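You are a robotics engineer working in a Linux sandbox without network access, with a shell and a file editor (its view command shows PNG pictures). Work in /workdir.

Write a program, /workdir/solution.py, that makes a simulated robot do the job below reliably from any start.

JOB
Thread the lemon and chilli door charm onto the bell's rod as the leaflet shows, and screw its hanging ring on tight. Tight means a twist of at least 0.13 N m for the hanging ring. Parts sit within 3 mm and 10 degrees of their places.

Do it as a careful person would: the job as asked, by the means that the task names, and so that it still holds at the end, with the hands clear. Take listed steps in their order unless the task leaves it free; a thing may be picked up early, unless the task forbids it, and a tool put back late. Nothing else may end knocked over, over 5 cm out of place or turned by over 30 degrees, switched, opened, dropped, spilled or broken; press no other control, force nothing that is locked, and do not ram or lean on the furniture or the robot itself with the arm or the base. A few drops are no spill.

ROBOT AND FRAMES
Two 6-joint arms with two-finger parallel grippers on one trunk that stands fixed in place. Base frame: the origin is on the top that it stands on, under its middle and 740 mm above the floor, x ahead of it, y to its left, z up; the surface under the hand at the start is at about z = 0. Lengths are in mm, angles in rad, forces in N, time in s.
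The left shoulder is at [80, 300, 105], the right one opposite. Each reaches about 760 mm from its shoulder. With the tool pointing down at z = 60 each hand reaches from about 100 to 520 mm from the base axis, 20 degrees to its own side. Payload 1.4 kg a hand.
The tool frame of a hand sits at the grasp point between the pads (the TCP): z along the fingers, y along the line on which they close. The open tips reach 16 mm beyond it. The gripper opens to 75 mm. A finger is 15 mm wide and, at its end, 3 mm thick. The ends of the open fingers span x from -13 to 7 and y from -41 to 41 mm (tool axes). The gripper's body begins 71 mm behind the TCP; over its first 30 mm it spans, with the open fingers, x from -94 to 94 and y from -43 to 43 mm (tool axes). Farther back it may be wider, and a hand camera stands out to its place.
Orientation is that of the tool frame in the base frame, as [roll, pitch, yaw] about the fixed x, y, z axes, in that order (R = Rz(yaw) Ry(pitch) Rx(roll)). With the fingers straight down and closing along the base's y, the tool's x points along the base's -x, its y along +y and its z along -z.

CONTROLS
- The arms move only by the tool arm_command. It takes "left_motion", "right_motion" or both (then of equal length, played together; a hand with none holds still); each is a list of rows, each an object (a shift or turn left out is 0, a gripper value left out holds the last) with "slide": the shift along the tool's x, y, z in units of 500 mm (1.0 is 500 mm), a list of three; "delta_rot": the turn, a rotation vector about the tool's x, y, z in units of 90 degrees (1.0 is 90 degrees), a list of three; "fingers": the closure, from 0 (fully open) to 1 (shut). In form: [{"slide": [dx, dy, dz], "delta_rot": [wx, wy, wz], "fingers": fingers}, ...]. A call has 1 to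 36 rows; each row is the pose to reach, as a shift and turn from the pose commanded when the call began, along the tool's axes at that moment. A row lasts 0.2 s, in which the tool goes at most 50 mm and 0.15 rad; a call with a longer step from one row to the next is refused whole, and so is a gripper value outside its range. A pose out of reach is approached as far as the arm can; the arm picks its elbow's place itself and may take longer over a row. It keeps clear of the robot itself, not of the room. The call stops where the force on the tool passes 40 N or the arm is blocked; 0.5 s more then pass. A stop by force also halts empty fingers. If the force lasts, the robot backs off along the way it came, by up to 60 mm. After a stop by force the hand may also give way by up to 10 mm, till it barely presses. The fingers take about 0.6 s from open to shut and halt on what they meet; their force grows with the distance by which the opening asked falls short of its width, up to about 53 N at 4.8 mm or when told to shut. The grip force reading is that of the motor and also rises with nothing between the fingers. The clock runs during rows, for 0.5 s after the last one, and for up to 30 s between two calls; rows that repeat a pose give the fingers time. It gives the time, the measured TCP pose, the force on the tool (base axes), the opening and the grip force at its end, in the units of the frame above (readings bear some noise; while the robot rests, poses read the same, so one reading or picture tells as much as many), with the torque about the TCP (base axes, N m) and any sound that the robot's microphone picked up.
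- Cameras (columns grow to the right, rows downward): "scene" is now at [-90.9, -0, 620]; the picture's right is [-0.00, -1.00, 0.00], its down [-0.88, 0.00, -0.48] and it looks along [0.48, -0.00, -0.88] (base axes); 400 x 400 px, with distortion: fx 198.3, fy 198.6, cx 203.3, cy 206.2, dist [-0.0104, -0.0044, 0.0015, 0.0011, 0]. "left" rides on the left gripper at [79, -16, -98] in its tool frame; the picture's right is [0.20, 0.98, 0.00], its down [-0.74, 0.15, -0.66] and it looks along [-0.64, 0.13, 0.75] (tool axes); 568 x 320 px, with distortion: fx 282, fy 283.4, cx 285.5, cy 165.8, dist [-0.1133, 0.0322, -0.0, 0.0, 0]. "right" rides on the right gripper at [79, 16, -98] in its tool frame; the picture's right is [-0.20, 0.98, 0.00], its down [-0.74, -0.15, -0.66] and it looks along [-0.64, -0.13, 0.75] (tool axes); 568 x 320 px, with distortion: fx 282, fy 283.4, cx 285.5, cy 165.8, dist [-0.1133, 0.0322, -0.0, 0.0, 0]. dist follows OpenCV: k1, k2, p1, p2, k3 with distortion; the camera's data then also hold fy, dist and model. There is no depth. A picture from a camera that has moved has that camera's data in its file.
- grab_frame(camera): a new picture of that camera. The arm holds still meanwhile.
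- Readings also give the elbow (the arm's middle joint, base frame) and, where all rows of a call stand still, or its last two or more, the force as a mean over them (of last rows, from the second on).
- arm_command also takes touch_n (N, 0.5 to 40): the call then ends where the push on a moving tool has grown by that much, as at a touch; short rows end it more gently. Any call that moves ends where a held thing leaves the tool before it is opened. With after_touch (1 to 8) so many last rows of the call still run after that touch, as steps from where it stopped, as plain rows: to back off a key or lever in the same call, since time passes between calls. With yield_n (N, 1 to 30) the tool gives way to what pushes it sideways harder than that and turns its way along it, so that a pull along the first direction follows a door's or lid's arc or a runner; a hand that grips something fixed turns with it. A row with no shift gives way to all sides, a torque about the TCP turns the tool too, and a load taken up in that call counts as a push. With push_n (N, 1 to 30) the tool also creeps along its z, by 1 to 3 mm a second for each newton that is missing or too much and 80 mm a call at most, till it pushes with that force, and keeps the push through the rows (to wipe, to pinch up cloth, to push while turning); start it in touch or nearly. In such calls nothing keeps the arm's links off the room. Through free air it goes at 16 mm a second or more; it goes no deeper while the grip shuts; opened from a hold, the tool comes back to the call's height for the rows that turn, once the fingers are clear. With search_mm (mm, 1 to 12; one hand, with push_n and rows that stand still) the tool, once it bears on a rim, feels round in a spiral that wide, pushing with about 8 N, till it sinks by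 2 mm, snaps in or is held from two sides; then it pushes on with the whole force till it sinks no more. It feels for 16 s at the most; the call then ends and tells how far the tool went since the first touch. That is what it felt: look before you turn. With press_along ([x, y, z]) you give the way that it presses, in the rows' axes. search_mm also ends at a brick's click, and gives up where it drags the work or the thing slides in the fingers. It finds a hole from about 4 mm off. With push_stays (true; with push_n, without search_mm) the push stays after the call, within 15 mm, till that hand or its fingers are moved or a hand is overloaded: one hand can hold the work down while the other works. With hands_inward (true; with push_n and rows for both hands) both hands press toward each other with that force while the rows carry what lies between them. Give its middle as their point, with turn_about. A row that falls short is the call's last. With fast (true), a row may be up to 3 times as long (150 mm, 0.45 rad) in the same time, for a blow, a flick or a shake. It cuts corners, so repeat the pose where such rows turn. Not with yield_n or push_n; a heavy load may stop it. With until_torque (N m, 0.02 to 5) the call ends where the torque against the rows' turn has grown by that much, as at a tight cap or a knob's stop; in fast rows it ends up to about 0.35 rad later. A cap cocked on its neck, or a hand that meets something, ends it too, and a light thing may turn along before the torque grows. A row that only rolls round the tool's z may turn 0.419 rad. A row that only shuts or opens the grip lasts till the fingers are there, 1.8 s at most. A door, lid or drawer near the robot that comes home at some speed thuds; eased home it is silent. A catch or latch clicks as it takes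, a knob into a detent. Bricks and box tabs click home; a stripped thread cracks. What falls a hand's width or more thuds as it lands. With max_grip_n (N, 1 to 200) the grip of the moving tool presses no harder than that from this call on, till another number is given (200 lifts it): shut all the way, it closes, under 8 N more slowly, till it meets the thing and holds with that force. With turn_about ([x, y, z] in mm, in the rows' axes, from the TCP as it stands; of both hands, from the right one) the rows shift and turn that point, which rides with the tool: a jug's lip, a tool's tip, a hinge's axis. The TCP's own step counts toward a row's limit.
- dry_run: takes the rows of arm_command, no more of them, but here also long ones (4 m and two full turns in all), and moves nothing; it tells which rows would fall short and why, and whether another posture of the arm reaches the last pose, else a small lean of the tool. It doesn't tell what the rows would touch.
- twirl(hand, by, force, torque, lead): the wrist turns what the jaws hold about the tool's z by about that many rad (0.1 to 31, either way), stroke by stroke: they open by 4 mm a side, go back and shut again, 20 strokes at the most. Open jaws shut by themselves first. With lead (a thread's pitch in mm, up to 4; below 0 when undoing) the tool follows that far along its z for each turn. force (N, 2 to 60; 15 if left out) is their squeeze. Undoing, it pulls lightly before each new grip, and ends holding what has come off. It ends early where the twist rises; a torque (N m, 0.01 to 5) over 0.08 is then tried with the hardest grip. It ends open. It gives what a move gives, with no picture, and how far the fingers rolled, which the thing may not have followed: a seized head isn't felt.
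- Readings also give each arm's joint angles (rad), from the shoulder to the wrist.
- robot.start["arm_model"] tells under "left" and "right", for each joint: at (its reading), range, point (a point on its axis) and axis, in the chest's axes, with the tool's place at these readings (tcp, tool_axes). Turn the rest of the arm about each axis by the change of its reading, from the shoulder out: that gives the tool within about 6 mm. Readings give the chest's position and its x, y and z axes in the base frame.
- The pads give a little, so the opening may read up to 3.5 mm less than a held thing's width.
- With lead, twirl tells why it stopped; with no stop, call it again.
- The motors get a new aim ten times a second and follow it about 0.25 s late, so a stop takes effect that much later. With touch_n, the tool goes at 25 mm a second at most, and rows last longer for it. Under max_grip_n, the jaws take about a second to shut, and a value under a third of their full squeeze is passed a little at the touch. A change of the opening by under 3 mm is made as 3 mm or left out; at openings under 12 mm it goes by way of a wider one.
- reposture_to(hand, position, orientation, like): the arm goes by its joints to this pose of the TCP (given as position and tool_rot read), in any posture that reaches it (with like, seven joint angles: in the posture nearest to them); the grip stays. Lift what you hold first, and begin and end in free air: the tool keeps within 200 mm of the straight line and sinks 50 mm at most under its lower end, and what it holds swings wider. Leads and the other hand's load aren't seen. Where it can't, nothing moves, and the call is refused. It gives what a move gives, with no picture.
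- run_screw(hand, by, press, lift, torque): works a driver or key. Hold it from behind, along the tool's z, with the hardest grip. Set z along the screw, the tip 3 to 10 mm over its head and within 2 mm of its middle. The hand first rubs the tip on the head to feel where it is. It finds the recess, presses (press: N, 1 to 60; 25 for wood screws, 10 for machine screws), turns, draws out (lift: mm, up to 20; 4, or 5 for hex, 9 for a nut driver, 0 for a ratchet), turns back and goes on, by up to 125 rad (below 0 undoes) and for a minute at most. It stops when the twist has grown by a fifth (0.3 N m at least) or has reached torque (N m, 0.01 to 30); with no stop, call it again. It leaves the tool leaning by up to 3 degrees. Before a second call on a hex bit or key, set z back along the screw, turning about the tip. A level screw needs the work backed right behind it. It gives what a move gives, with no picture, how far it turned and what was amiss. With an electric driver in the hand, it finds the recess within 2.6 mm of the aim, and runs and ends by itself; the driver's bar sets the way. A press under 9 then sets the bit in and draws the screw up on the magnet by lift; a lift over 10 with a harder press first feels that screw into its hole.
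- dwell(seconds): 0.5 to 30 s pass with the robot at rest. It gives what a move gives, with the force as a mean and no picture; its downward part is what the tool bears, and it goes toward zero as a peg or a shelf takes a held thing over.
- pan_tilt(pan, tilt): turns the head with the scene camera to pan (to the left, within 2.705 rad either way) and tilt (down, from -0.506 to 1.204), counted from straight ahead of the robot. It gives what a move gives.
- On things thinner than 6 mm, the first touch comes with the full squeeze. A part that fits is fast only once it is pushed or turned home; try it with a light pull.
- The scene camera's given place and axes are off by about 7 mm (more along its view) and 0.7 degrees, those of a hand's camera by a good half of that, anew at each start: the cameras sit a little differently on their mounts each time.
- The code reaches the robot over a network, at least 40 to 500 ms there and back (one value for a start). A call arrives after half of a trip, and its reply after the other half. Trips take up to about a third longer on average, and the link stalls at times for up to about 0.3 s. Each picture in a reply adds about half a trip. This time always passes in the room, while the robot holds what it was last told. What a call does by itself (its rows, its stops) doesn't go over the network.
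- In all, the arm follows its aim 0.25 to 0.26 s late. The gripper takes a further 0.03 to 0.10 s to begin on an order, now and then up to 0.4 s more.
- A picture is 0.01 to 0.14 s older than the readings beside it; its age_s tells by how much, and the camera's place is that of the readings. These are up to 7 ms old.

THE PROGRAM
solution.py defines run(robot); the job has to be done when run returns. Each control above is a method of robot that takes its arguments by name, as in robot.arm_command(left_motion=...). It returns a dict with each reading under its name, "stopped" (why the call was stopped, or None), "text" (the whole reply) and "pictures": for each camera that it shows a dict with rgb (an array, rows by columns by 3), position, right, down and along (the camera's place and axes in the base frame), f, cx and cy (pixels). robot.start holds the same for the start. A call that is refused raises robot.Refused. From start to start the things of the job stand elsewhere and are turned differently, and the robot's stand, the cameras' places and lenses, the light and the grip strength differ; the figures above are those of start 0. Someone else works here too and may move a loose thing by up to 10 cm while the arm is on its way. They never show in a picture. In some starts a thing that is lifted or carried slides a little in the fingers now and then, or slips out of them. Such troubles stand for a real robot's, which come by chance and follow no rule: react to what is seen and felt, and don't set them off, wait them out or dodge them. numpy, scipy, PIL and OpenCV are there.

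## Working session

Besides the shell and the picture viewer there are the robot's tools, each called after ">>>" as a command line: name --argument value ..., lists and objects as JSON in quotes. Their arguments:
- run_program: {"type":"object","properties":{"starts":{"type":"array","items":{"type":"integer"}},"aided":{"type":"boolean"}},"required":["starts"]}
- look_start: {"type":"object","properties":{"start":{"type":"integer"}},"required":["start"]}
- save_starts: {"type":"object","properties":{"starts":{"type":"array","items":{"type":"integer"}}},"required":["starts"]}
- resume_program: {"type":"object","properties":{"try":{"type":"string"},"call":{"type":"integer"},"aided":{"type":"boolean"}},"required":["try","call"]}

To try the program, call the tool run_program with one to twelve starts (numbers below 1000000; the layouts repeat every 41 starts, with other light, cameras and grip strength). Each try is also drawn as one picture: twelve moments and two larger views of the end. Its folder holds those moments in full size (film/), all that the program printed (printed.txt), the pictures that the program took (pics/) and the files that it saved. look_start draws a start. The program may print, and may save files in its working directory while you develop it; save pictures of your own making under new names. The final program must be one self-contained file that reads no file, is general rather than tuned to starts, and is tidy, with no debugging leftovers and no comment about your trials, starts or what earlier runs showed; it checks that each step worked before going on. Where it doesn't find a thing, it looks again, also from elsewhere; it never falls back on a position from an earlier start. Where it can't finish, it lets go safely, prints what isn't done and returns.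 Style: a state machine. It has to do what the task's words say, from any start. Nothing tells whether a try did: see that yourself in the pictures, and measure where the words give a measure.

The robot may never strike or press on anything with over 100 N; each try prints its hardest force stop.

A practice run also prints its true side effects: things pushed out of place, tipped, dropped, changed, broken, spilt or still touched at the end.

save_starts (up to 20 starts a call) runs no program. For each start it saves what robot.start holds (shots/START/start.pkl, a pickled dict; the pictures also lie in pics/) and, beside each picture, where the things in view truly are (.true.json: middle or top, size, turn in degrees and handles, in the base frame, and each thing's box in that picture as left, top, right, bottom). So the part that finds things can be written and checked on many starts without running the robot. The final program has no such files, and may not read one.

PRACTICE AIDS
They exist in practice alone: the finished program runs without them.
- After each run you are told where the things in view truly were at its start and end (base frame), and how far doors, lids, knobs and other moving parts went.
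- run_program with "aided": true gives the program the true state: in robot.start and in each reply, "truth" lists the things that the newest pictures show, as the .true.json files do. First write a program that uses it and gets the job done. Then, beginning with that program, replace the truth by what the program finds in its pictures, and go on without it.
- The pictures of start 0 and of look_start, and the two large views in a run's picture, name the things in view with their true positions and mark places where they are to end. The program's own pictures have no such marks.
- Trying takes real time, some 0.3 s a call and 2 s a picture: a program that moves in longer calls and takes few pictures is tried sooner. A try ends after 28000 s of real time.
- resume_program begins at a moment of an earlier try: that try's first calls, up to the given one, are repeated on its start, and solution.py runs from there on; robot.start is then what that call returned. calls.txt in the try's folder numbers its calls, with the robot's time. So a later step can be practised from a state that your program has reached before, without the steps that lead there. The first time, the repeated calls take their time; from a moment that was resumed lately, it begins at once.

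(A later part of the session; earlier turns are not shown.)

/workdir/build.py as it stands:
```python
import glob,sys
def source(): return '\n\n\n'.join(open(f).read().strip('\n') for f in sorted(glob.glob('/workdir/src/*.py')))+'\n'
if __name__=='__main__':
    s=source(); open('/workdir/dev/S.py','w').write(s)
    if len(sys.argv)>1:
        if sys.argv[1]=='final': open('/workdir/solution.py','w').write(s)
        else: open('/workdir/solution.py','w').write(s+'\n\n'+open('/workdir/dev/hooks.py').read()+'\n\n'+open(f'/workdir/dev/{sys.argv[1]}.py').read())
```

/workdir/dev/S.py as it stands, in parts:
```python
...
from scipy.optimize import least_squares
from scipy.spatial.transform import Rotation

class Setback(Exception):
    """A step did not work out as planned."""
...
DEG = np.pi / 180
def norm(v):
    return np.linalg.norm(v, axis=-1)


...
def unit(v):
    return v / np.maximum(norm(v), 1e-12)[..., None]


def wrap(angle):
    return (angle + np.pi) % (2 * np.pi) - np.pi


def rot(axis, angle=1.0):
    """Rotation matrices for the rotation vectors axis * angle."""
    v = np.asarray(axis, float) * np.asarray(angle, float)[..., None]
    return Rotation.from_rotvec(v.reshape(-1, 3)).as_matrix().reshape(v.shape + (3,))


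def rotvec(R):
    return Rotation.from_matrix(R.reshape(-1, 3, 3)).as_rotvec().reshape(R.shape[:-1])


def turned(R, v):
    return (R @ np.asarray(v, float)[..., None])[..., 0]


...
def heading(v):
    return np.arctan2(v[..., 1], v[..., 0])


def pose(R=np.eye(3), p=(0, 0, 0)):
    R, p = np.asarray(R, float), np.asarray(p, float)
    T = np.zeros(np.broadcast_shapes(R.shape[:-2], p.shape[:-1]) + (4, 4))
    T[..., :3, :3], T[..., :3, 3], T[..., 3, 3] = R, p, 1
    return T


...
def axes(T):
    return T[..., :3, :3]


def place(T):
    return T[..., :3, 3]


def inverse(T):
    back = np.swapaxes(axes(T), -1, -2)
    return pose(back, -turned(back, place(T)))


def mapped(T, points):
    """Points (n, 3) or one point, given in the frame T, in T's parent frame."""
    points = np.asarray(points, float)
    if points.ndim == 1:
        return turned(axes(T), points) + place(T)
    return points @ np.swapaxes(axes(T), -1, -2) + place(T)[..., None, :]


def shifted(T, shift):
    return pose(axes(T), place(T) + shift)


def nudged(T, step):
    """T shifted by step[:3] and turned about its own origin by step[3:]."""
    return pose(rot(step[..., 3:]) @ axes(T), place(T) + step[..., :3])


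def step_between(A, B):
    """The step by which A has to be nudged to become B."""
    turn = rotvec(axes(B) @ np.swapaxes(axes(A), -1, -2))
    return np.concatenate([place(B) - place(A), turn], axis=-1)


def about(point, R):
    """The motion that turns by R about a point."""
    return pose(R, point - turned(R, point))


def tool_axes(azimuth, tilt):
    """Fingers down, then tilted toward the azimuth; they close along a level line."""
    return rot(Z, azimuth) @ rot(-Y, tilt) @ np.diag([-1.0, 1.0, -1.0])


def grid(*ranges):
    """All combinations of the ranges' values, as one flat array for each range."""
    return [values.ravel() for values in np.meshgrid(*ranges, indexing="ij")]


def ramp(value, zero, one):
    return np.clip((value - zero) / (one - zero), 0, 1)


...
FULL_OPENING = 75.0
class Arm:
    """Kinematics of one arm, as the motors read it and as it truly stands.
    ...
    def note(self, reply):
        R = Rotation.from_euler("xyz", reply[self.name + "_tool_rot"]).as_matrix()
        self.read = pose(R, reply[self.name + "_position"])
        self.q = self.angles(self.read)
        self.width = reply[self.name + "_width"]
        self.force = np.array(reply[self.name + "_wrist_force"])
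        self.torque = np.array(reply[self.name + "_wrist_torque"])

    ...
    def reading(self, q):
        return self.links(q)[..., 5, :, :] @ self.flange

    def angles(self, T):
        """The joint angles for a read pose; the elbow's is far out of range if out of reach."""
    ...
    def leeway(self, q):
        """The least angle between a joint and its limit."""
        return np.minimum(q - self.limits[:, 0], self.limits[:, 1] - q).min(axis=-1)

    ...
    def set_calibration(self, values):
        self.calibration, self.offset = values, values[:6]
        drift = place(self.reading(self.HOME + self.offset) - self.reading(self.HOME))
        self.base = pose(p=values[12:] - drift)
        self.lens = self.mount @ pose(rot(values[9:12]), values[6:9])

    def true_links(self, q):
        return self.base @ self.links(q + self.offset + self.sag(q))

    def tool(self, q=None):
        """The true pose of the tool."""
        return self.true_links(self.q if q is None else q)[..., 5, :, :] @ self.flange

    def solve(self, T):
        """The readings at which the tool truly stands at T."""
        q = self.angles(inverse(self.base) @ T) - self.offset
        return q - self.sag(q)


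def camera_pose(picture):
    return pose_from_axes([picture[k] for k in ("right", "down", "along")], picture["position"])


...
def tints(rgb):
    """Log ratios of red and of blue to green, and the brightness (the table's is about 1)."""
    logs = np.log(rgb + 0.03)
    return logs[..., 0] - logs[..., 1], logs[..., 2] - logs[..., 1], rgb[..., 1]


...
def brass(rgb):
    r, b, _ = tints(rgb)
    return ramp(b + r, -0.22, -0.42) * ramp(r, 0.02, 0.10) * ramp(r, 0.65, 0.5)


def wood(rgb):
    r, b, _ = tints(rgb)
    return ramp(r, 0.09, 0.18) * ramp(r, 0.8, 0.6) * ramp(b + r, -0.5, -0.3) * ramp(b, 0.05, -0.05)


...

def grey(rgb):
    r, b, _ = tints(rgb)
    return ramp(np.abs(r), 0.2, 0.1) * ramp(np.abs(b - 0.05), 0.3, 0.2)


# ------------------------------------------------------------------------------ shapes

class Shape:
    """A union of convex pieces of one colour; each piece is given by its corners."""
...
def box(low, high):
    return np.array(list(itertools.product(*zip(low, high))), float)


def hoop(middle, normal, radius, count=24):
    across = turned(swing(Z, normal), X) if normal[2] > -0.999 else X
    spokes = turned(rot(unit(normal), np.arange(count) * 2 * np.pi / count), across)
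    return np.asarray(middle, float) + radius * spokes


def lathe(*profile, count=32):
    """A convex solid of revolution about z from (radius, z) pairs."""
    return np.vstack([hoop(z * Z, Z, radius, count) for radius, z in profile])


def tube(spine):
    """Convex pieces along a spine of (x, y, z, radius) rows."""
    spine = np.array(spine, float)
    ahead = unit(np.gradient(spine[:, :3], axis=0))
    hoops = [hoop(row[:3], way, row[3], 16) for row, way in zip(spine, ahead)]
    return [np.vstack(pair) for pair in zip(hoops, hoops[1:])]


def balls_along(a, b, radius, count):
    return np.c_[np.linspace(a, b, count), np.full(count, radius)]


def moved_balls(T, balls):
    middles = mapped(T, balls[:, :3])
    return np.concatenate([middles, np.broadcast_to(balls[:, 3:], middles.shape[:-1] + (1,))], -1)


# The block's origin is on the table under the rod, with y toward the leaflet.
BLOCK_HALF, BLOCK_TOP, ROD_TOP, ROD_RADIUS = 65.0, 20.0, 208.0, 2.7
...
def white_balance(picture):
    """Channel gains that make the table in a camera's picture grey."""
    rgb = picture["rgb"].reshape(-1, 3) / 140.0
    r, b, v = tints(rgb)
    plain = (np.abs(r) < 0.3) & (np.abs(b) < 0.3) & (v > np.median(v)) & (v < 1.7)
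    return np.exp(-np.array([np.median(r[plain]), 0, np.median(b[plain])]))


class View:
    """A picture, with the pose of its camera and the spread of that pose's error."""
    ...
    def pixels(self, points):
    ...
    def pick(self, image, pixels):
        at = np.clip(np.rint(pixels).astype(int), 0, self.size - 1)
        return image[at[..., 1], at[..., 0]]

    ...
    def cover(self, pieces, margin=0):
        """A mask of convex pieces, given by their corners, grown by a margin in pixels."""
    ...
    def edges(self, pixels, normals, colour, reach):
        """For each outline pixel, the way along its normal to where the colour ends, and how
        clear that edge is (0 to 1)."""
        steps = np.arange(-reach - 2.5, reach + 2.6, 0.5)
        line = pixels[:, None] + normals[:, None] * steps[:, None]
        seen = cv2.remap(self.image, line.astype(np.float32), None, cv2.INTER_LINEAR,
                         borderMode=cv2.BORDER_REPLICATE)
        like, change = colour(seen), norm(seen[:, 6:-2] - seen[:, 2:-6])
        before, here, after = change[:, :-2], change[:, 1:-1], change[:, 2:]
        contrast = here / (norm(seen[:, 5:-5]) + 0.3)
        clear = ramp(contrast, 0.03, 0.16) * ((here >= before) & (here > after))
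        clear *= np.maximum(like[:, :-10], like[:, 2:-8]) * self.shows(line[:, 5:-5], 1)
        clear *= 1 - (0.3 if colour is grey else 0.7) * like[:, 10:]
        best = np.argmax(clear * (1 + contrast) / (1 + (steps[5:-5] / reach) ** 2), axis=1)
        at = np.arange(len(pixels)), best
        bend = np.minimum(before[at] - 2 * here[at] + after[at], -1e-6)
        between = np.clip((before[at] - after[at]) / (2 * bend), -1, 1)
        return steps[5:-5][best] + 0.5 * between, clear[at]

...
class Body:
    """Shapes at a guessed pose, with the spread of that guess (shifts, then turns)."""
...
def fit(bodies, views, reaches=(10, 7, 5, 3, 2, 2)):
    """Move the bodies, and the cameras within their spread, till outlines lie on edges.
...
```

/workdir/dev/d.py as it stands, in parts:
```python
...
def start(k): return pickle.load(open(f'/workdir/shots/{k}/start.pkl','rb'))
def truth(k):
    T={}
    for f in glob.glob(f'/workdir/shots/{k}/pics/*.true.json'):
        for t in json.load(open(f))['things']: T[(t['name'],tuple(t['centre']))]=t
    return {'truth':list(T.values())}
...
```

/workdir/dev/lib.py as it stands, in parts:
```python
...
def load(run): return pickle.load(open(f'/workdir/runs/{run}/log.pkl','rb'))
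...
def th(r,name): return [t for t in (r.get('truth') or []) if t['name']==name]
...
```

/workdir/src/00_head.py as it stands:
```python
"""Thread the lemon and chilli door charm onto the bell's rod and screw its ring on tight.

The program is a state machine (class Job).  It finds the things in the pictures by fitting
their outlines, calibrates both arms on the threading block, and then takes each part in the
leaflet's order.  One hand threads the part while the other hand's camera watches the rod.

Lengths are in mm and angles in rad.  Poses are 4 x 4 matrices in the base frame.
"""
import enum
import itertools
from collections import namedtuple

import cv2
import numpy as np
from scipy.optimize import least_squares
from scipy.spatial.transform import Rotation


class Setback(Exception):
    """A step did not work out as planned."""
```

View /workdir/dev/v.png

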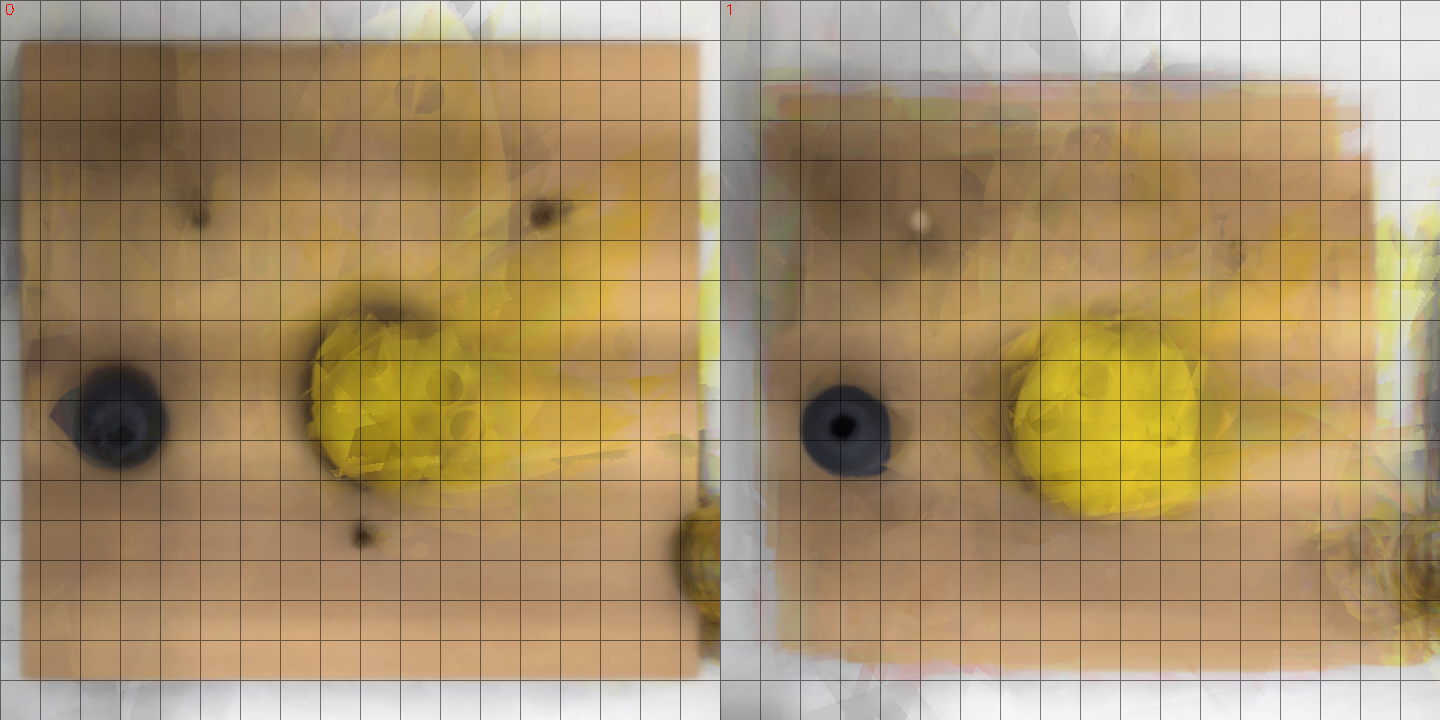

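```bash
cd /workdir/src; python - <<'E'
s=open('30_shapes.py').read()
i=s.index("# The block's origin")
s=s[:i]+'''# ------------------------------------------------------------------------------ the things
# Block, board, tray and leaflet have their origin on the table and y away from the robot.

BLOCK_HALF, BLOCK_TOP = np.array([65.0, 65.0]), 20.0
BOARD_HALF, BOARD_TOP = np.array([85.0, 80.0]), 10.0
TRAY_HALF, TRAY_FLOOR, TRAY_RIM = np.array([85.0, 120.0]), 4.0, 12.0
BELL_TOP, ROD_TOP = 62.0, 208.0
BLOCK = [Shape(wood, [box([*-BLOCK_HALF, 0], [*BLOCK_HALF, BLOCK_TOP]),
                      lathe((37, BLOCK_TOP), (37, 28))])]
BOARD = [Shape(wood, [box([*-BOARD_HALF, 0], [*BOARD_HALF, BOARD_TOP])])]
PEG_BALLS = np.array([[x, y, z, 3.5] for x, y in [(-40, 35), (45, 35), (0, -45)]
                      for z in (15, 21)])
BELL_BALLS = np.vstack([[[0, 0, 28, 28], [0, 0, 43, 20]],
                        np.c_[hoop(20 * Z, Z, 30, 16), np.full(16, 9)]])
ROD_BALLS = balls_along(BELL_TOP * Z, (ROD_TOP - 3) * Z, 3.5, 28)

# The card leans back.  Its print, as cells of little (+) and much (#) ink, identifies it.
LEAFLET_SIZE, LEAFLET_FOOT, LEAFLET_LEAN = np.array([420.0, 297.0]), -96.0, 30.5 * DEG
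LEAFLET_PRINT = """
    .++.+.+++.+.....++++......................
    .++++++++.+.++++++#+......................
    .+.......+.....##+.....+#+.....++#......+.
    ...............++......+.........+........
    ............#+......##......#+......++....
    ............#+.....+##......#.......#+....
    ....+.......+.......+.......#.......#+....
    ....##......##......++......#+......##....
    .+.....+++.....++#.....+.#.....++.........
    .+...............+............++..........
    ....#+......#+......++.......+............
    ...+##......##......##......+#............
    ....#+......#+......++....................
    ....#+......#+......++.....+#++...........
    .....................+++.+###++...........
    ..........#+.................+##+.........
    .........###+.............+.########+.....
    ..........##.............############.....
    ..........##.............###########......
    ..........##................######........
    ..........+...................++..........""".split()


def rod_shapes(bare_from):
    return [Shape(brass, [lathe((2.5, bare_from), (2.5, ROD_TOP - 3), (1, ROD_TOP), count=16)])]


# A part has its origin in the middle of its hole, and the hole along z.
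#   half: half the hole's length       width: how far the fingers stay apart on it
#   pinch: the point that is gripped   depth: where along the fingers that point lies
#   spins: the directions about z from which it can be gripped (None: it is round)
#   rest: its axes when it lies on a flat top, and its origin's height then
Kind = namedtuple("Kind", "name shapes balls half width pinch depth spins rest")

POD = np.array([[-30.8, 2.7, 0, 4.2], [-27.8, 2.6, 0, 7.2], [-20.8, 1.7, 0, 8.4],
                [-10.8, 0.8, 0, 8.2], [1.2, 0.3, 0, 8.4], [11.2, 0.7, 0, 8.0],
                [21.2, 1.9, 0, 7.0], [31.2, 3.8, 0, 5.2], [41.2, 6.4, 0, 3.1],
                [52.4, 10.2, 0, 0.7]])
STEM = np.array([[-31.5, 2.2, 0, 2.9], [-38, 3.8, 0, 2.0], [-44.5, 9.5, 0, 1.7]])
EYE = np.array([[12.1 * np.sin(a), 0, 20.8 + 12.1 * np.cos(a), 2.8]
                for a in np.arange(-1, 26) * 15 * DEG])


def chilli(name, colour):
    pod = [np.clip(piece, [-99, -99, -7], [99, 99, 7]) for piece in tube(POD)]
    balls = np.vstack([POD, STEM, (POD[2:-1] + POD[3:]) / 2])
    balls[:, 3] = np.clip(balls[:, 3], 2, 7.5)
    return Kind(name, [Shape(colour, pod), Shape(green, tube(STEM))], balls, 7.0, 16.6,
                np.zeros(3), 10.0, (0, np.pi), (np.eye(3), 7.0))


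BEAD = Kind("coal bead", [Shape(black, [lathe((6, -8), (11.5, -4), (11.5, 4), (6, 8))])],
            np.c_[hoop(0 * Z, Z, 4.5, 6), np.full(6, 8)], 8.0, 23.0,
            np.zeros(3), 9.0, None, (np.eye(3), 8.0))
LEMON = Kind("lemon", [Shape(yellow, [lathe(*[(22.65 * np.cos(a) ** 0.85, 25.7 * np.sin(a))
                                              for a in np.linspace(-1.38, 1.38, 17)])])],
             balls_along(-3 * Z, 3 * Z, 22.5, 2), 25.0, 45.0,
             np.zeros(3), 5.0, None, (np.eye(3), 25.0))
GREEN, RED = chilli("green chilli", green), chilli("red chilli", red)
RING = Kind("hanging ring", [Shape(brass, [lathe((7.45, -6.5), (7.45, 7.2))] + tube(EYE)[1:-1])],
            np.vstack([[[0, 0, 0, 8]], EYE[1:-2:2]]), 6.5, 29.8,
            20.8 * Z, 11.0, (-np.pi / 2, np.pi / 2), (rot(X, 100 * DEG), 8.4))

# The leaflet's steps, with each chilli's turn about the rod as its view from above shows it.
STEPS = [(BEAD, None), (LEMON, None), (GREEN, 1 * DEG), (RED, 170 * DEG), (GREEN, 15.5 * DEG),
         (RED, 186.5 * DEG), (GREEN, -9 * DEG), (RING, None)]
TIGHT_NM = 0.13


class Part:
    def __init__(self, kind, T):
        self.kind, self.pose = kind, T

    def balls(self):
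        return moved_balls(self.pose, self.kind.balls)


# ------------------------------------------------------------------------------ the hands

def finger_pieces(width):
    """The convex pieces of both fingers' ends in the tool frame, as the own camera sees them."""
    sections = [(14.8, -5.3, 6.55, 0.0, 2.9, 2.9), (-10.6, -28.4, 5.95, 0.85, 7.8, 3.1),
                (-57.2, -71.0, 5.2, 5.2, 28.0, 11.2)]
    pieces = []
    for side in (1, -1):
        cuts = [[[x, side * (width / 2 + y), z]
                 for x, y in [(far, inner), (near, inner), (near, outer), (far, far_outer)]]
                for z, far, near, inner, outer, far_outer in sections]
        pieces += [np.vstack(pair) for pair in zip(cuts, cuts[1:])]
    return pieces


def hand_pieces(width):
    """Convex pieces that take in all of the hand that can show in a picture."""
    roots = [np.vstack([box([-99, side * width / 2, -70], [9, side * (width / 2 + 33), -54]),
                        box([-99, side * width / 2, -46], [9, side * (width / 2 + 20), -41])])
             for side in (1, -1)]
    return finger_pieces(width) + roots + [box([-99, -48, -90], [12, 48, -66])]


def finger_balls():
    """Balls that fill a finger whose inner face is at y = 0."""
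    rows = []
    for z, radius in [(14.5, 1.5), (10, 2), (5, 2.5), (-1, 3.2), (-8, 4), (-17, 5.5), (-28, 8),
                      (-42, 11.5), (-58, 16)]:
        far = np.interp(z, [-46, -41, -30, -15.5, 16], [-99, -80, -55, -36, -4.5]) + 0.7 * radius
        near = 7 - 0.7 * radius
        count = int((near - far) / max(1.7 * radius, 4.5)) + 2
        rows.append(balls_along([far, radius, z], [near, radius, z], radius, count))
    return np.vstack(rows)


FINGER_BALLS = finger_balls()


def hand_balls(side, width):
    finger = FINGER_BALLS + [0, width / 2, 0, 0]
    rail = [[x, y, -81, 17] for x in (-85, -58, -30, -3) for y in (-30, 0, 30)]
    motor = [[-44, 0, z, 33] for z in (-112, -135)]
    stalk = balls_along([-10, -5 * side, -130], [70, -15 * side, -110], 8, 7)
    return np.vstack([finger, finger * [1, -1, 1, 1], rail, motor, stalk,
                      [[86, -17.4 * side, -106, 17]]])
'''
s=s.replace('''def grey(rgb):
    r, b, _ = tints(rgb)
    return ramp(np.abs(r), 0.2, 0.1) * ramp(np.abs(b - 0.05), 0.3, 0.2)


''','')
open('30_shapes.py','w').write(s)
s=open('40_vision.py').read()
s=s.replace("(0.3 if colour is grey else 0.7)","0.7")
open('40_vision.py','w').write(s)
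E
cat > 50_room.py <<'E'
# ------------------------------------------------------------------------------ free space

SAFE_HEIGHT = 55.0                   # with the travel margin, this clears all that lies about
TRAVEL_MARGIN = 12.0


def arm_balls(arm, q, width=None, loaded=True):
    """Balls (n, m, 4) that fill an arm, its hand and its load in the postures q (n, 6)."""
    links = arm.true_links(q)
    hand = hand_balls(arm.side, arm.width if width is None else width)
    if loaded and arm.load is not None:
        hand = np.vstack([hand, moved_balls(arm.grasp, arm.load.kind.balls)])
    p = arm.point
    limbs = [(1, balls_along(0.7 * p[1] + 0.3 * p[2], p[2], 44, 5)),
             (2, balls_along(p[2], p[3], 40, 7)), (3, balls_along(p[3], p[4], 37, 3)),
             (4, balls_along(p[4], arm.wrist, 37, 2)[1:])]
    return np.concatenate([moved_balls(links[:, j], balls) for j, balls in limbs]
                          + [moved_balls(links[:, 5] @ arm.flange, hand)], axis=1)


def slab_gap(T, half, top, points):
    """Distance of points from a slab that lies on the table."""
    local = mapped(inverse(T), points)
    beyond = np.concatenate([np.abs(local[..., :2]) - half, local[..., 2:] - top], axis=-1)
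    return norm(np.maximum(beyond, 0)) + np.minimum(beyond.max(axis=-1), 0)


def ball_gap(balls, others):
    """The least gap between each set of balls (n, m, 4) and the other balls (k, 4)."""
    gaps = np.full(len(balls), 999.0)
    for i, own in enumerate(balls):
        low, high = own[:, :3].min(axis=0) - 110, own[:, :3].max(axis=0) + 110
        near = others[np.all((others[:, :3] > low) & (others[:, :3] < high), axis=1)]
        if len(near):
            gaps[i] = np.min(cdist(own[:, :3], near[:, :3]) - own[:, 3:] - near[:, 3])
    return gaps


class Room:
    """Where the things stand, and how far a posture keeps from them."""

    def __init__(self, arms):
        self.arms = arms
        self.block = self.rod = self.board = self.tray = self.leaflet = None
        self.loose = []               # parts that lie about
        self.threaded = []            # parts on the rod, from the bottom up

    def other(self, arm):
        return self.arms[arm is self.arms[0]]

    def leaflet_gap(self, points):
        x, y, z = np.moveaxis(mapped(inverse(self.leaflet), points), -1, 0)
        face = z * np.sin(LEAFLET_LEAN) - (y - LEAFLET_FOOT) * np.cos(LEAFLET_LEAN)
        return np.maximum.reduce([face, np.abs(x) - LEAFLET_SIZE[0] / 2, z - 265])

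    def floor(self, point):
        """The height of what lies under a point."""
        tops = [(self.block, BLOCK_HALF, BLOCK_TOP), (self.board, BOARD_HALF, BOARD_TOP),
                (self.tray, TRAY_HALF, TRAY_FLOOR)]
        return max([0.0] + [top for T, half, top in tops
                            if T is not None and slab_gap(T, half, 999, point) < 0])

    def gap(self, balls, floor=0.0, skip=()):
        """The least gap between each set of balls and the things, but for those to skip."""
        points = balls[..., :3]
        x, y, z = np.moveaxis(points, -1, 0)
        gaps = [z - floor, 610 - x, x + 200, 650 - np.abs(y), np.hypot(x + 15, y) - 50,
                self.leaflet_gap(points) - 6, slab_gap(self.block, BLOCK_HALF, BLOCK_TOP, points)]
        others = [moved_balls(self.block, BELL_BALLS)]
        for arm in self.arms:
            foot = pose(p=arm.point[0] * [1, 1, 0])
            gaps += [slab_gap(foot, np.array([38, 102]), 22, points),
                     slab_gap(foot, np.array([42, 48]), 70, points)]
        if self.board is not None:
            gaps.append(slab_gap(self.board, BOARD_HALF, BOARD_TOP, points))
            others.append(moved_balls(self.board, PEG_BALLS))
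        if self.tray is not None:
            hollow = -slab_gap(self.tray, TRAY_HALF - 8, 999, points)
            gaps += [slab_gap(self.tray, TRAY_HALF, TRAY_FLOOR, points),
                     np.maximum(slab_gap(self.tray, TRAY_HALF, TRAY_RIM, points), hollow)]
        if "rod" not in skip:
            others.append(moved_balls(self.rod, ROD_BALLS))
        others += [part.balls() for part in self.loose + self.threaded if part not in skip]
        solid = (np.minimum.reduce(gaps) - balls[..., 3]).min(axis=-1)
        return np.minimum(solid, ball_gap(balls, np.vstack(others)))

    def clearance(self, arm, q, width=None, floor=0.0, skip=(), loaded=True):
        """How far the arm keeps from everything in each of the postures q."""
        balls = arm_balls(arm, np.atleast_2d(q), width, loaded)
        gap = self.gap(balls, floor, skip)
        shoulder = balls_along(arm.point[0], arm.point[1], 55, 2)
        gap = np.minimum(gap, ball_gap(balls[:, 12:], shoulder))
        upper_arm = norm(balls[:, 15:, None, :3] - balls[:, None, :4, :3]) - balls[:, 15:, 3:] - 40
        gap = np.minimum(gap, upper_arm.min(axis=(1, 2)))
        other = self.other(arm)
        if other not in skip:
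            gap = np.minimum(gap, ball_gap(balls, arm_balls(other, other.q[None])[0]) - 5)
        return np.where(arm.leeway(q) > 0.015, gap, -999)

    def route(self, arm, start, goal, rng):
        """Postures between which straight joint moves lead freely from start to goal."""
        nodes = np.vstack([start, goal])
        needs = np.minimum(self.clearance(arm, nodes, floor=SAFE_HEIGHT) - 1.5, TRAVEL_MARGIN)

        def is_free(i, j):
            way = joint_line(arm, nodes[i], nodes[j], 12, 0.07)
            from_ends = (np.abs(way[:, None] - nodes[:2]) * JOINT_LEVER).sum(axis=-1)
            need = np.minimum(TRAVEL_MARGIN, (needs + 0.1 * from_ends).min(axis=1))
            return all(np.all(self.clearance(arm, way[k::4], floor=SAFE_HEIGHT) > need[k::4])
                       for k in range(min(4, len(way))))

        if is_free(0, 1):
            return nodes
        for count in (150, 500):
            nodes = np.vstack([nodes[:2], self.waypoints(arm, start, goal, count, rng)])
            cost = norm((nodes[:, None] - nodes) * JOINT_LEVER) + 40
            cost[0, 1] = cost[1, 0] = 0
            passed = set()
            for _ in range(2 * count):
                before = dijkstra(cost, indices=1, return_predecessors=True)[1]
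                if before[0] < 0:
                    break
                path = [0]
                while path[-1] != 1:
                    path.append(before[path[-1]])
                for i, j in zip(path, path[1:]):
                    if (i, j) not in passed and not is_free(i, j):
                        cost[i, j] = cost[j, i] = 0
                        break
                    passed.add((i, j))
                else:
                    return nodes[path]
        raise Setback(f"no free way for the {arm.name} arm")

    def waypoints(self, arm, start, goal, count, rng):
        ends = np.array([start, goal])
        share = rng.uniform(0, 1, (count, 1))
        a, b = place(arm.tool(ends))
        p = a + share * (b - a) + rng.normal(0, 70, (count, 3))
        p[:, 2] = rng.uniform(90, 330, count)
        azimuth = heading(p - arm.point[0]) + rng.uniform(-1.2, 1.2, count)
        q = np.vstack([arm.solve(pose(tool_axes(azimuth, rng.uniform(0, 1.4, count)), p)),
                       ends[rng.integers(2, size=count // 2)]
                       + rng.normal(0, 0.2, (count // 2, 6))])
        q = q[arm.leeway(q) > 0.03]
        return q[self.clearance(arm, q, floor=SAFE_HEIGHT) > TRAVEL_MARGIN + 3]


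JOINT_LEVER = np.array([400, 400, 300, 220, 180, 120])       # mm of travel for a rad, roughly


def step_count(A, B, mm, rad):
    step = step_between(A, B)
    return int(max(norm(step[:3]) / mm, norm(step[3:]) / rad)) + 1


def straight_line(A, B, mm, rad):
    """Poses from A (left out) to B in steps no longer than given."""
    count = step_count(A, B, mm, rad)
    return nudged(A, np.arange(1, count + 1)[:, None] / count * step_between(A, B))


def joint_line(arm, a, b, mm, rad):
    """Postures from a (left out) to b, in steps of the tool no longer than about those given."""
    rough = arm.reading(np.linspace(a, b, 9))
    steps = step_between(rough[:-1], rough[1:])
    count = int(8 * max(norm(steps[:, :3]).max() / mm, norm(steps[:, 3:]).max() / rad)) + 1
    return np.linspace(a, b, count + 1)[1:]
E
cat > 60_rig.py <<'E'
# ------------------------------------------------------------------------------ moving and looking

# A fading shake at the end of a move frees the joints from their friction.
SETTLING = np.array([(1 - k / 10) * np.array([np.cos(2.1 * k), np.sin(2.1 * k),
                                              np.cos(1.6 * k + 1)]) for k in range(1, 11)])
GRIP_N = 25


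class Rig:
    """The robot's controls, in terms of true poses and free paths."""

    def __init__(self, robot):
        self.robot = robot
        self.arms = [Arm("left", robot.start), Arm("right", robot.start)]
        self.room = Room(self.arms)
        self.gains = {name: white_balance(picture)
                      for name, picture in robot.start["pictures"].items()}
        self.rng = np.random.default_rng(0)
        self.stop = None              # why the last call ended early

    def command(self, arm, rows, **options):
        """One call for one arm.  Returns whether it ran to its end."""
        try:
            reply = self.robot.arm_command(**{arm.name + "_motion": rows}, **options)
        except self.robot.Refused as refusal:
            raise Setback(f"a move was refused: {refusal}") from refusal
        for each in self.arms:
            each.note(reply)
        short = [key for key in reply if "out of reach" in key]
        self.stop = reply["stopped"] or (short[0] if short else None)
        if self.stop:
            arm.aim = arm.read
        return not self.stop

    def play(self, arm, q, shake=0.0, **options):
        """Go through the postures q, a row for each; shake is the settling's size in mm."""
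        poses = arm.reading(np.atleast_2d(q))
        if np.any(shake):
            poses = np.concatenate([poses, shifted(poses[-1], shake * SETTLING)])
        for part in np.array_split(poses, len(poses) // 31 + 1):
            steps = inverse(arm.aim) @ part
            rows = [{"slide": list(shift / 500), "delta_rot": list(turn / (np.pi / 2))}
                    for shift, turn in zip(place(steps), rotvec(axes(steps)))]
            if not self.command(arm, rows, **options):
                return False
            arm.aim = part[-1]
        if np.min(shake) >= 1:
            arm.aim = nudged(arm.aim, 0.5 * step_between(arm.aim, arm.read))
        return True

    def aimed_at(self, arm):
        """The true pose that the last command stands for."""
        return arm.tool(arm.angles(arm.aim))

    def glide(self, arm, *goals, mm=12.0, rad=0.06, shake=0.0, **options):
        """Move the tool in straight lines.  Returns whether it got to the last goal."""
        corners = [self.aimed_at(arm), *goals]
        q = arm.solve(np.concatenate([straight_line(a, b, mm, rad)
                                      for a, b in zip(corners, corners[1:])]))
        if arm.leeway(q).min() < -0.02:
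            raise Setback(f"a straight move is out of the {arm.name} arm's reach")
        return self.play(arm, q, shake, **options)

    def travel(self, arm, goal, shake=1.5):
        """Go to a posture along a free path."""
        nodes = self.room.route(arm, arm.angles(arm.aim), goal, self.rng)
        way = np.vstack([joint_line(arm, a, b, 28, 0.1) for a, b in zip(nodes, nodes[1:])])
        if not self.play(arm, way, shake):
            raise Setback(f"the {arm.name} arm was stopped: {self.stop}")

    def set_opening(self, arm, width):
        closure = float(np.clip(1 - width / FULL_OPENING, 0, 1))
        self.command(arm, [{"fingers": closure}])

    def grip(self, arm, force=GRIP_N):
        self.command(arm, [{"fingers": 1.0}], max_grip_n=force)

    def park(self, arm):
        """Put the arm out to its side, clear of the other arm and of the scene camera's view."""
        azimuth = 50 * DEG * arm.side
        p = arm.point[0] * [1, 1, 0] + turned(rot(Z, azimuth), [250, 0, 170])
        goal = arm.solve(pose(tool_axes(azimuth, 25 * DEG), p))
        if np.abs(goal - arm.q).max() > 0.05:
            self.travel(arm, goal, shake=0)

    def look(self, arm):
        picture = self.robot.grab_frame(camera=arm.name)["pictures"][arm.name]
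        view = View(picture, arm.tool() @ arm.lens, self.gains[arm.name])
        hand = [mapped(arm.tool(), piece) for piece in hand_pieces(arm.width)]
        view.hidden = view.cover(hand, 3)
        return view

    def look_from_head(self):
        picture = self.robot.grab_frame(camera="scene")["pictures"]["scene"]
        return View(picture, camera_pose(picture), self.gains["scene"], (6, 0.6 * DEG))

    def viewpoints(self, arm, target, distances, tilts, below=(10, 22), aside=12, count=600):
        """Random postures in which the hand's camera sees a point beyond the fingertips.

        The ranges give its distance, the tool's tilt, and how many degrees the point lies below
        the camera's axis and to its side.
        """
        uniform = self.rng.uniform
        azimuth = heading(target - arm.point[0]) + uniform(-1.9, 1.9, count)
        R = tool_axes(azimuth, uniform(*tilts, count) * DEG)
        sight = unit(np.c_[np.tan(uniform(-aside, aside, count) * DEG),
                           -np.tan(uniform(*below, count) * DEG), np.ones(count)])
        in_tool = mapped(arm.lens, sight * uniform(*distances, (count, 1)))
        q = arm.solve(pose(R, target - turned(R, in_tool)))
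        return q[arm.leeway(q) > 0.05]

    def first_free(self, arm, q, merit):
        """Of the postures q, the one of most merit that keeps clear of everything."""
        for group in np.array_split(q[np.argsort(-merit)], len(q) // 20 + 1):
            if len(group):
                free = self.room.clearance(arm, group, floor=SAFE_HEIGHT) > TRAVEL_MARGIN + 3
                if free.any():
                    return group[np.argmax(free)]
        return None
E
cat > 70_survey.py <<'E'
# ------------------------------------------------------------------------------ the big things

def locate(view, probes, guesses, spread, rng):
    """The pose near the guesses at which the probes score best, and that score.

    A probe is a set of points on the thing, a weight for each, and the image that they sample.
    """
    def scores(poses):
        return sum(view.pick(image, view.pixels(mapped(poses, points))) @ weights
                   for points, weights, image in probes)

    score = np.concatenate([scores(part)
                            for part in np.array_split(guesses, len(guesses) // 1000 + 1)])
    for size in (1, 0.6, 0.35, 0.2):
        best = guesses[np.argsort(-score)[:12]]
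        steps = rng.normal(0, size, (40, len(best), 6)) * spread
        guesses = np.concatenate([best, nudged(best, steps).reshape(-1, 4, 4)])
        score = scores(guesses)
    return guesses[np.argmax(score)], score.max()


def frame_points(half, z, count=9):
    """Points round a level rectangle."""
    corners = np.array([[1, 1], [-1, 1], [-1, -1], [1, -1]]) * half
    flat = np.linspace(corners, np.roll(corners, -1, axis=0), count, endpoint=False)
    return np.c_[flat.reshape(-1, 2), np.full(4 * count, z)]


def probe(points, weight, image, blur=1.0):
    smooth = cv2.GaussianBlur(image.astype(np.float32), (0, 0), blur)
    return points, np.full(len(points), weight / len(points)), smooth


def slab_probes(view, half, top, blur):
    like = wood(view.image)
    return [probe(frame_points(half - 5, top), 1, like, blur),
            probe(frame_points(half + 6, top), -0.5, like, blur),
            probe(frame_points(half + 6, 0), -0.5, like, blur)]


def block_probes(view, blur=1.0):
    bell = np.vstack([hoop(32 * Z, Z, 12, 6), [[0, 0, 50]]])
    return slab_probes(view, BLOCK_HALF, BLOCK_TOP, blur) + [probe(bell, 0.4, brass(view.image))]


def tray_probes(view):
    _, blue, level = tints(view.image)
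    dip = cv2.morphologyEx(level, cv2.MORPH_BLACKHAT, np.ones((5, 5)))
    step = cv2.morphologyEx(level, cv2.MORPH_GRADIENT, np.ones((3, 3)))
    rim = ramp(dip, 0.02, 0.2) + ramp(step, 0.05, 0.35)
    bluish = ramp(blue, -0.02, 0.08)
    return [probe(frame_points(TRAY_HALF, 6, 12), 1, rim, 0.7),
            probe(frame_points(TRAY_HALF + 12, 0), -0.5, rim),
            probe(frame_points(TRAY_HALF - 12, TRAY_FLOOR), 0.5, bluish),
            probe(frame_points(TRAY_HALF + 12, 0), -0.5, bluish),
            probe(frame_points(TRAY_HALF - 12, TRAY_FLOOR), -2, wood(view.image))]


def leaflet_probes(view):
    ink = np.array([[".+#".index(cell) for cell in row] for row in LEAFLET_PRINT], float)
    down, across = grid(*[(np.arange(n) + 0.5) / n for n in ink.shape])
    card = np.c_[across - 0.5, 0 * down, 1 - down] * [LEAFLET_SIZE[0], 0, LEAFLET_SIZE[1]]
    points = mapped(pose(rot(X, -LEAFLET_LEAN), LEAFLET_FOOT * Y), card)
    darkest = view.image.min(axis=2)
    paper = cv2.morphologyEx(darkest, cv2.MORPH_CLOSE, np.ones((17, 17)))
    seen = cv2.GaussianBlur(1 - darkest / (paper + 0.02), (0, 0), 1.3)
    return [(points, (ink - ink.mean()).ravel() / ink.sum(), seen)]


def standing(xs, ys, yaws, frame=np.eye(4)):
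    """Poses on the table for all combinations of places and turns in a frame."""
    x, y, yaw = grid(xs, ys, yaws)
    return frame @ pose(rot(Z, yaw), np.c_[x, y, 0 * x])


def find_furniture(view, room, rng):
    """Find block, leaflet, board and tray in the scene camera's picture."""
    def find(name, probes, guesses, least):
        T, score = locate(view, probes, guesses, np.array([8, 8, 0, 0, 0, 4 * DEG]), rng)
        if score < least:
            raise Setback(f"the {name} is not in sight")
        return T

    def span(half, step):
        return np.arange(-half, half + 1, step)

    ahead = pose(rot(Z, -90 * DEG), [290, 0, 0])
    block = find("block", block_probes(view),
                 standing(span(350, 14), span(200, 14), span(40, 10) * DEG, ahead), 0.7)
    options = [block @ pose(rot(Z, quarter * np.pi / 2)) for quarter in (-1, 0, 1)]
    guesses = [standing(span(220, 20), 300 + span(90, 15), span(12, 6) * DEG, T) for T in options]
    room.leaflet = find("leaflet", leaflet_probes(view), np.concatenate(guesses), 0.06)
    room.block = room.rod = max(options, key=lambda T: T[:3, 1] @ room.leaflet[:3, 1])
    around = standing(span(340, 14), span(140, 14), span(24, 8) * DEG, room.block)
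    around = around[norm(place(around) - place(room.block)) > 135]
    room.board = find("board", slab_probes(view, BOARD_HALF, BOARD_TOP, 1.0), around, 0.45)
    room.tray = find("tray", tray_probes(view), around, 0.4)


# ------------------------------------------------------------------------------ calibration

# A fitted pose in the camera's frame; of the block from the posture q, or (q None) of the fingers.
Sighting = namedtuple("Sighting", "arm q seen weight")


def sighting(arm, q, view, body, noise):
    information = body.information + np.diag(body.spread ** -2.0)
    covariance = np.linalg.inv(information) + np.diag(np.repeat(noise, 3) ** 2)
    return Sighting(arm, q, inverse(view.pose) @ body.pose,
                    np.linalg.cholesky(np.linalg.inv(covariance)).T)


def sight_fingers(rig, arm):
    """Fit the open fingers in their own camera's picture; None if they don't stand out."""
    view = rig.look(arm)
    view.pose, view.spread = arm.lens, np.full(6, 1e-6)
    view.hidden[:] = 0
    view.hidden[235:] = 1
    shapes = [Shape(black, finger_pieces(arm.width))]
    bodies = [Body(shapes, pose(p=shift), (5, 0.6 * DEG))
              for shift in np.vstack([0 * Z, 4 * np.eye(3), -4 * np.eye(3)])]
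    for body in bodies:
        fit([body], [view], (16, 12, 8, 5, 3, 2, 2))
    body = max(bodies, key=lambda body: body.support)
    return sighting(arm, None, view, body, (0.4, 0.3 * DEG)) if body.support > 0.7 else None


def sight_block(rig, arm):
    """Fit block and rod in a hand camera's picture; None if they are not where expected."""
    view, block = rig.look(arm), rig.room.block
    view.spread = np.full(6, 1e-6)
    size = rig.rng.uniform(0, 1, (1500, 1))
    errors = about(place(view.pose), rot(rig.rng.normal(0, 5 * DEG, (1500, 3)) * size))
    guesses = shifted(errors @ block, rig.rng.normal(0, 8, (1500, 3)) * size)
    guess, _ = locate(view, block_probes(view, 2.5), guesses,
                      np.repeat([5, 1.5 * DEG], 3), rig.rng)
    body = Body(BLOCK, guess, (15, 5 * DEG))
    fit([body], [view], (12, 9, 6, 4, 3))
    body.shapes = BLOCK + rod_shapes(75)
    fit([body], [view], (12, 8, 5, 3, 2, 2))
    if body.support < 0.6:
        return None
    return sighting(arm, arm.q, view, body, (0.5, 0.12 * DEG))


def calibrate(room, sightings):
    """Set the arms' calibrations and the block's pose so that they explain the sightings."""
    first = room.block

    def misfits(x):
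        block = nudged(first, np.array([x[0], x[1], 0, 0, 0, x[2] / 100]))
        room.block = room.rod = block
        out = []
        for arm, values in zip(room.arms, x[3:].reshape(2, -1)):
            arm.set_calibration(values * arm.SPREAD)
            own = [s for s in sightings if s.arm is arm and s.q is not None]
            if own:
                seen = arm.tool(np.array([s.q for s in own])) @ arm.lens @ [s.seen for s in own]
                out += list(turned(np.array([s.weight for s in own]), step_between(block, seen)))
            out += [s.weight @ step_between(np.eye(4), arm.lens @ s.seen)
                    for s in sightings if s.arm is arm and s.q is None]
        return np.array(out)

    def residuals(x):
        errors = misfits(x)
        soft = (1 + (norm(errors) / 5) ** 2) ** -0.25
        return np.r_[(errors * soft[:, None]).ravel(), x[:3] / 20, x[3:]]

    guess = np.concatenate([np.zeros(3)] + [arm.calibration / arm.SPREAD for arm in room.arms])
    return norm(misfits(least_squares(residuals, guess, method="lm", ftol=1e-4).x))


def block_viewpoint(rig, arm, earlier):
    """A posture that shows block and rod whole and differs most from the earlier postures."""
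    block = rig.room.block
    q = rig.viewpoints(arm, mapped(block, 70 * Z), (250, 360), (-15, 45), (-2, 16), 22, 3000)
    points = mapped(block, np.vstack([BLOCK[0].corners[:8], ROD_TOP * Z]))
    seen = mapped(inverse(arm.tool(q) @ arm.lens), points)
    across, down = np.abs(seen[..., 0] / seen[..., 2]), seen[..., 1] / seen[..., 2]
    whole = np.all((across < 0.85) & (np.abs(down) < 0.52), axis=1)
    whole &= np.all(down[:, :8] < 0, axis=1)
    q = q[whole]
    if not earlier:
        return rig.first_free(arm, q, -norm(q - np.median(q, axis=0)))
    return rig.first_free(arm, q, norm(q[:, None] - np.array(earlier)).min(axis=1))
E
sed -i 's/from scipy.spatial.transform import Rotation/from scipy.sparse.csgraph import dijkstra\nfrom scipy.spatial.distance import cdist\nfrom scipy.spatial.transform import Rotation/' 00_head.py
cd ..; python build.py; cd dev; cat > t6.py <<'E'
from d import *
rng=np.random.default_rng(0)
import S
sc=[]
ol=S.locate
def loc(*a):
    r=ol(*a); sc.append(r[1]); return r[0],9
S.locate=loc
for k in range(44):
    st=start(k); p=st['pictures']['scene']; v=View(p,camera_pose(p),white_balance(p)); room=Room([]); t=time.time(); sc.clear()
    find_furniture(v,room,rng); tr=truth(k); o=[];e0=None
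    for n,T in(('threading block',room.block),('charm leaflet',room.leaflet),('lemon board',room.board),('chilli tray',room.tray)):
        x=th(tr,n)[0]; e=np.r_[place(T)[:2]-x['centre'][:2],wrap(heading(T[:3,0])-x['yaw']*DEG)/DEG]
        if e0 is None: e0=e*[1,1,0]
        else: e=e-e0
        o.append(str(e.round().astype(int)))
    print(k,*o,np.array(sc),round(time.time()-t,1))
E
python t6.py
```

```text
0 [-6  2  0] [ 4 -4 -1] [ 3 -3  0] [5 1 0] [1.14 0.28 0.65 0.99] 0.9
1 [-4 -5  1] [9 0 0] [3 0 1] [ 6 -2  1] [1.12 0.27 0.64 1.3 ] 0.9
2 [-5 16  0] [ 8 -1 -1] [ 3 -2  1] [5 2 0] [1.13 0.28 0.58 1.12] 0.8
3 [1 1 0] [12 -3 -1] [ 6 -1  0] [ 8  0 -2] [1.08 0.27 0.67 0.69] 0.9
4 [-9 11  1] [11  6  0] [-2  1  1] [12 -1  1] [1.12 0.27 0.61 1.1 ] 0.9
5 [-9 -3 -1] [ 9 -1 -1] [ 3 -1 -1] [ 5 -1  0] [1.11 0.28 0.59 1.21] 1.0
6 [ 4  0 -1] [11  0 -1] [ 6 -1 -2] [ 7  1 -1] [1.08 0.27 0.61 0.8 ] 0.9
7 [1 8 1] [19  3 -1] [4 1 0] [10 -4  0] [1.04 0.24 0.47 1.03] 0.8
8 [-15  -5   0] [-2 -1  1] [ 2 -5  0] [3 2 1] [1.12 0.26 0.61 1.19] 0.9
9 [-11  -5   0] [6 1 1] [ 2 -3 -1] [7 0 0] [1.1  0.29 0.58 1.  ] 0.8
10 [8 8 0] [10  5  1] [1 0 0] [ 9 -1  1] [1.11 0.25 0.73 1.13] 0.8
11 [-9 14 -1] [12 -3 -2] [ 3 -2  2] [ 5 -2  0] [1.11 0.28 0.56 1.01] 0.9
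12 [-1  2 -1] [ 8 -5 -2] [ 4 -2 -1] [ 2  0 -1] [1.17 0.3  0.77 1.1 ] 1.0
13 [ 9  0 -1] [21  2  1] [2 0 1] [14 -6  0] [1.14 0.27 0.67 0.98] 0.8
14 [ 7 -2  0] [23  0 -2] [4 2 2] [10 -5 -1] [1.08 0.24 0.66 0.91] 0.8
15 [-2  1  1] [16 -2  0] [2 0 1] [ 9 -6  0] [1.12 0.27 0.61 1.3 ] 0.9
16 [-18   9  -1] [ 8  3 -1] [ 1 -4  1] [9 1 0] [1.09 0.26 0.45 1.04] 0.9
17 [-7 -7  0] [15  4  1] [ 4  3 -1] [ 8 -3  0] [1.07 0.22 0.58 1.18] 0.8
18 [-13   0   1] [10 -1 -1] [ 2 -3 -1] [ 8 -2 -1] [1.12 0.26 0.65 0.9 ] 0.8
19 [-3  5 -3] [ 9 -3 -2] [5 0 2] [ 3 -2 -1] [1.09 0.26 0.66 1.18] 1.0
20 [-8  6  2] [3 3 1] [ 2 -2  1] [7 3 1] [1.09 0.23 0.44 0.96] 0.8
21 [-12  -5   0] [6 3 1] [-1 -3  1] [ 6  1 -1] [1.12 0.28 0.65 1.13] 0.8
22 [2 5 1] [9 5 1] [ 0 -4  3] [9 2 0] [1.11 0.27 0.61 1.05] 0.9
23 [-5 -1 -1] [1 4 2] [ 0 -2  2] [9 5 0] [1.06 0.22 0.45 0.94] 0.9
24 [-6 -3 -1] [10 -1 -1] [ 5 -3  1] [ 6 -2  0] [1.1  0.24 0.49 0.99] 0.9
25 [0 1 0] [10  2  0] [ 3 -1 -1] [ 8 -2  0] [1.09 0.28 0.6  1.05] 0.8
26 [-11   9   0] [12  1  0] [6 1 0] [ 7 -1  0] [1.11 0.28 0.64 1.03] 0.9
27 [-5  1  0] [8 1 0] [ 5 -2 -1] [ 7  2 -1] [1.1  0.29 0.64 1.11] 0.9
28 [4 5 0] [11  9  3] [-2  0  2] [12 -4  1] [1.07 0.23 0.68 1.08] 0.8
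29 [-1  7  0] [16  0  0] [4 1 1] [ 9 -4  0] [1.1  0.28 0.64 0.98] 0.8
30 [7 0 0] [29  1 -1] [1 7 0] [14 -8  1] [1.06 0.26 0.67 1.03] 0.8
31 [-5  4  0] [17  3  0] [2 3 0] [11 -5  0] [1.11 0.28 0.74 1.27] 0.8
32 [-15   3   1] [6 1 0] [ 0 -2  0] [6 0 1] [1.14 0.27 0.67 1.28] 0.9
33 [ 8 14  2] [15  1 -2] [2 2 2] [7 2 0] [1.13 0.27 0.69 0.85] 0.8
34 [ 7 -2 -1] [5 4 0] [ 1 -1 -1] [ 8 -1 -1] [1.11 0.26 0.67 0.9 ] 0.8
35 [-3 -8  0] [10 -5 -1] [ 6 -2 -1] [ 6  1 -1] [1.16 0.3  0.67 1.24] 0.8
36 [-6  1  2] [19  4  2] [-2  3  2] [14 -8  0] [1.08 0.26 0.64 0.95] 0.9
37 [ 4 -7  0] [13  0  0] [5 0 0] [7 2 0] [1.07 0.28 0.6  1.16] 0.9
38 [-7  5  2] [12  0 -1] [2 0 0] [ 7 -1  1] [1.14 0.3  0.72 1.36] 0.8
39 [ 3 -1 -1] [21  1  0] [1 3 0] [12 -6  1] [1.1  0.27 0.68 0.88] 0.9
40 [ 0 -5  1] [7 3 2] [ 1 -4  0] [ 8  1 -1] [1.11 0.29 0.65 1.18] 0.9
41 [-2  1  1] [15  2 -1] [3 3 0] [10 -2  0] [1.14 0.28 0.68 1.08] 0.8
42 [1 0 0] [18  0 -1] [ 6 -1  1] [ 8 -2 -1] [1.08 0.24 0.61 1.09] 0.8
43 [  7 -13  -1] [9 0 1] [ 2 -2  2] [ 7 -1  0] [1.12 0.29 0.54 1.39] 0.9
```

```bash
cd /workdir/dev; cat > hooks.py <<'E'
import pickle, time, traceback, sys
np.set_printoptions(precision=2, suppress=True, linewidth=170)
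class Recorder:
    def __init__(s, robot): s._r=robot; s.start=robot.start; s.Refused=robot.Refused; s.log=[]; s.truth={}; s.t=0; s.see(robot.start)
    def see(s, r):
        s.t=r.get('t',s.t)
        if r.get('truth'): s.last=r['truth']
    def __getattr__(s, n):
        f=getattr(s._r,n)
        def g(**k):
            r=f(**k); s.log.append((n,k,{a:b for a,b in r.items() if a not in('text',) or n!='arm_command' or r.get('stopped') or 'sound' in b or 'heard' in b})); s.see(r); s.reply=r; return r
        return g
    def th(s,name): return [t for t in s.last if t['name']==name]
    def ths(s,*names): return ' | '.join(f"{t['name'].split()[-1]} {t['centre']} y{t['yaw']} t{t['tilt']}" for n in names for t in s.th(n))
    def save(s): pickle.dump(dict(start=s.start,log=s.log),open('log.pkl','wb'))
def recorded(f):
    def run(robot):
        r=Recorder(robot); t=time.time()
        try: f(r)
        except Exception: print(traceback.format_exc()[-1500:])
        finally: r.save(); print('calls',len(r.log),'t',r.t,'real',round(time.time()-t),'cpu',round(time.process_time()))
    return run
E
cat > e1.py <<'E'
def setup(robot,n=7,say=True):
    rig=Rig(robot); room=rig.room
    find_furniture(rig.look_from_head(),room,rig.rng)
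    for arm in rig.arms: rig.park(arm)
    find_furniture(rig.look_from_head(),room,rig.rng)
    S=[]
    for arm in rig.arms:
        seen=[]
        s=sight_fingers(rig,arm)
        if s: S.append(s)
        else: print('no fingers')
        for k in range(n):
            q=block_viewpoint(rig,arm,seen); seen.append(q); rig.travel(arm,q); s=sight_block(rig,arm)
            if s is None: print('no block',arm.name,k); continue
            e=step_between(room.block,arm.tool()@arm.lens@s.seen); S.append(s); r=calibrate(room,S)
            if say: print(arm.name,q,'pred err',e[:3].round(1),(e[3:]/DEG).round(1),'res',r[-1].round(1),'land',(place(arm.read)-place(arm.reading(q))).round(1))
        rig.park(arm)
    print(r.round(1)); print(place(room.block),heading(room.block[:3,0])/DEG)
    for arm in rig.arms: c=arm.calibration; print(c[:6]/DEG,c[6:9],c[9:12]/DEG,c[12:])
    return rig
@recorded
def run(robot): setup(robot,9)
E
cd ..; python build.py e1; python -c "
import pickle,numpy as np; np.set_printoptions(precision=2,suppress=True,linewidth=170); print(pickle.load(open('dev/cal3.pkl','rb'))[31:].reshape(6,15))"
```

```text
[[ -0.47  -0.06   0.03  -5.17  -0.62   4.62   2.99   1.97   2.75   0.02   0.2    0.   -23.23   2.27   7.28]
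 [  0.84   0.57  -0.12   2.46   1.5    1.27  -0.33  -1.94   1.85   0.46  -0.08  -0.06  10.34  -2.22   3.01]
 [  1.03   0.11  -0.04   1.83   1.84  -1.67   2.99   2.25   0.91  -0.13  -0.3   -0.33   8.1    2.15   3.43]
 [ -0.53   0.05   0.4    0.43  -0.59   5.53  -1.87  -1.1   -8.06  -0.22  -0.19  -0.01   1.5   -1.87   4.54]
 [  0.01   0.39  -0.5    1.71  -0.77  -2.24  -3.55   2.43   0.95  -0.52  -0.15   0.01   5.24   1.97   2.49]
 [  0.43  -0.     0.24  -1.87   1.01   3.6   -1.5    0.15  -2.29   0.36  -0.14   0.    -6.89  -1.67   4.8 ]]
```

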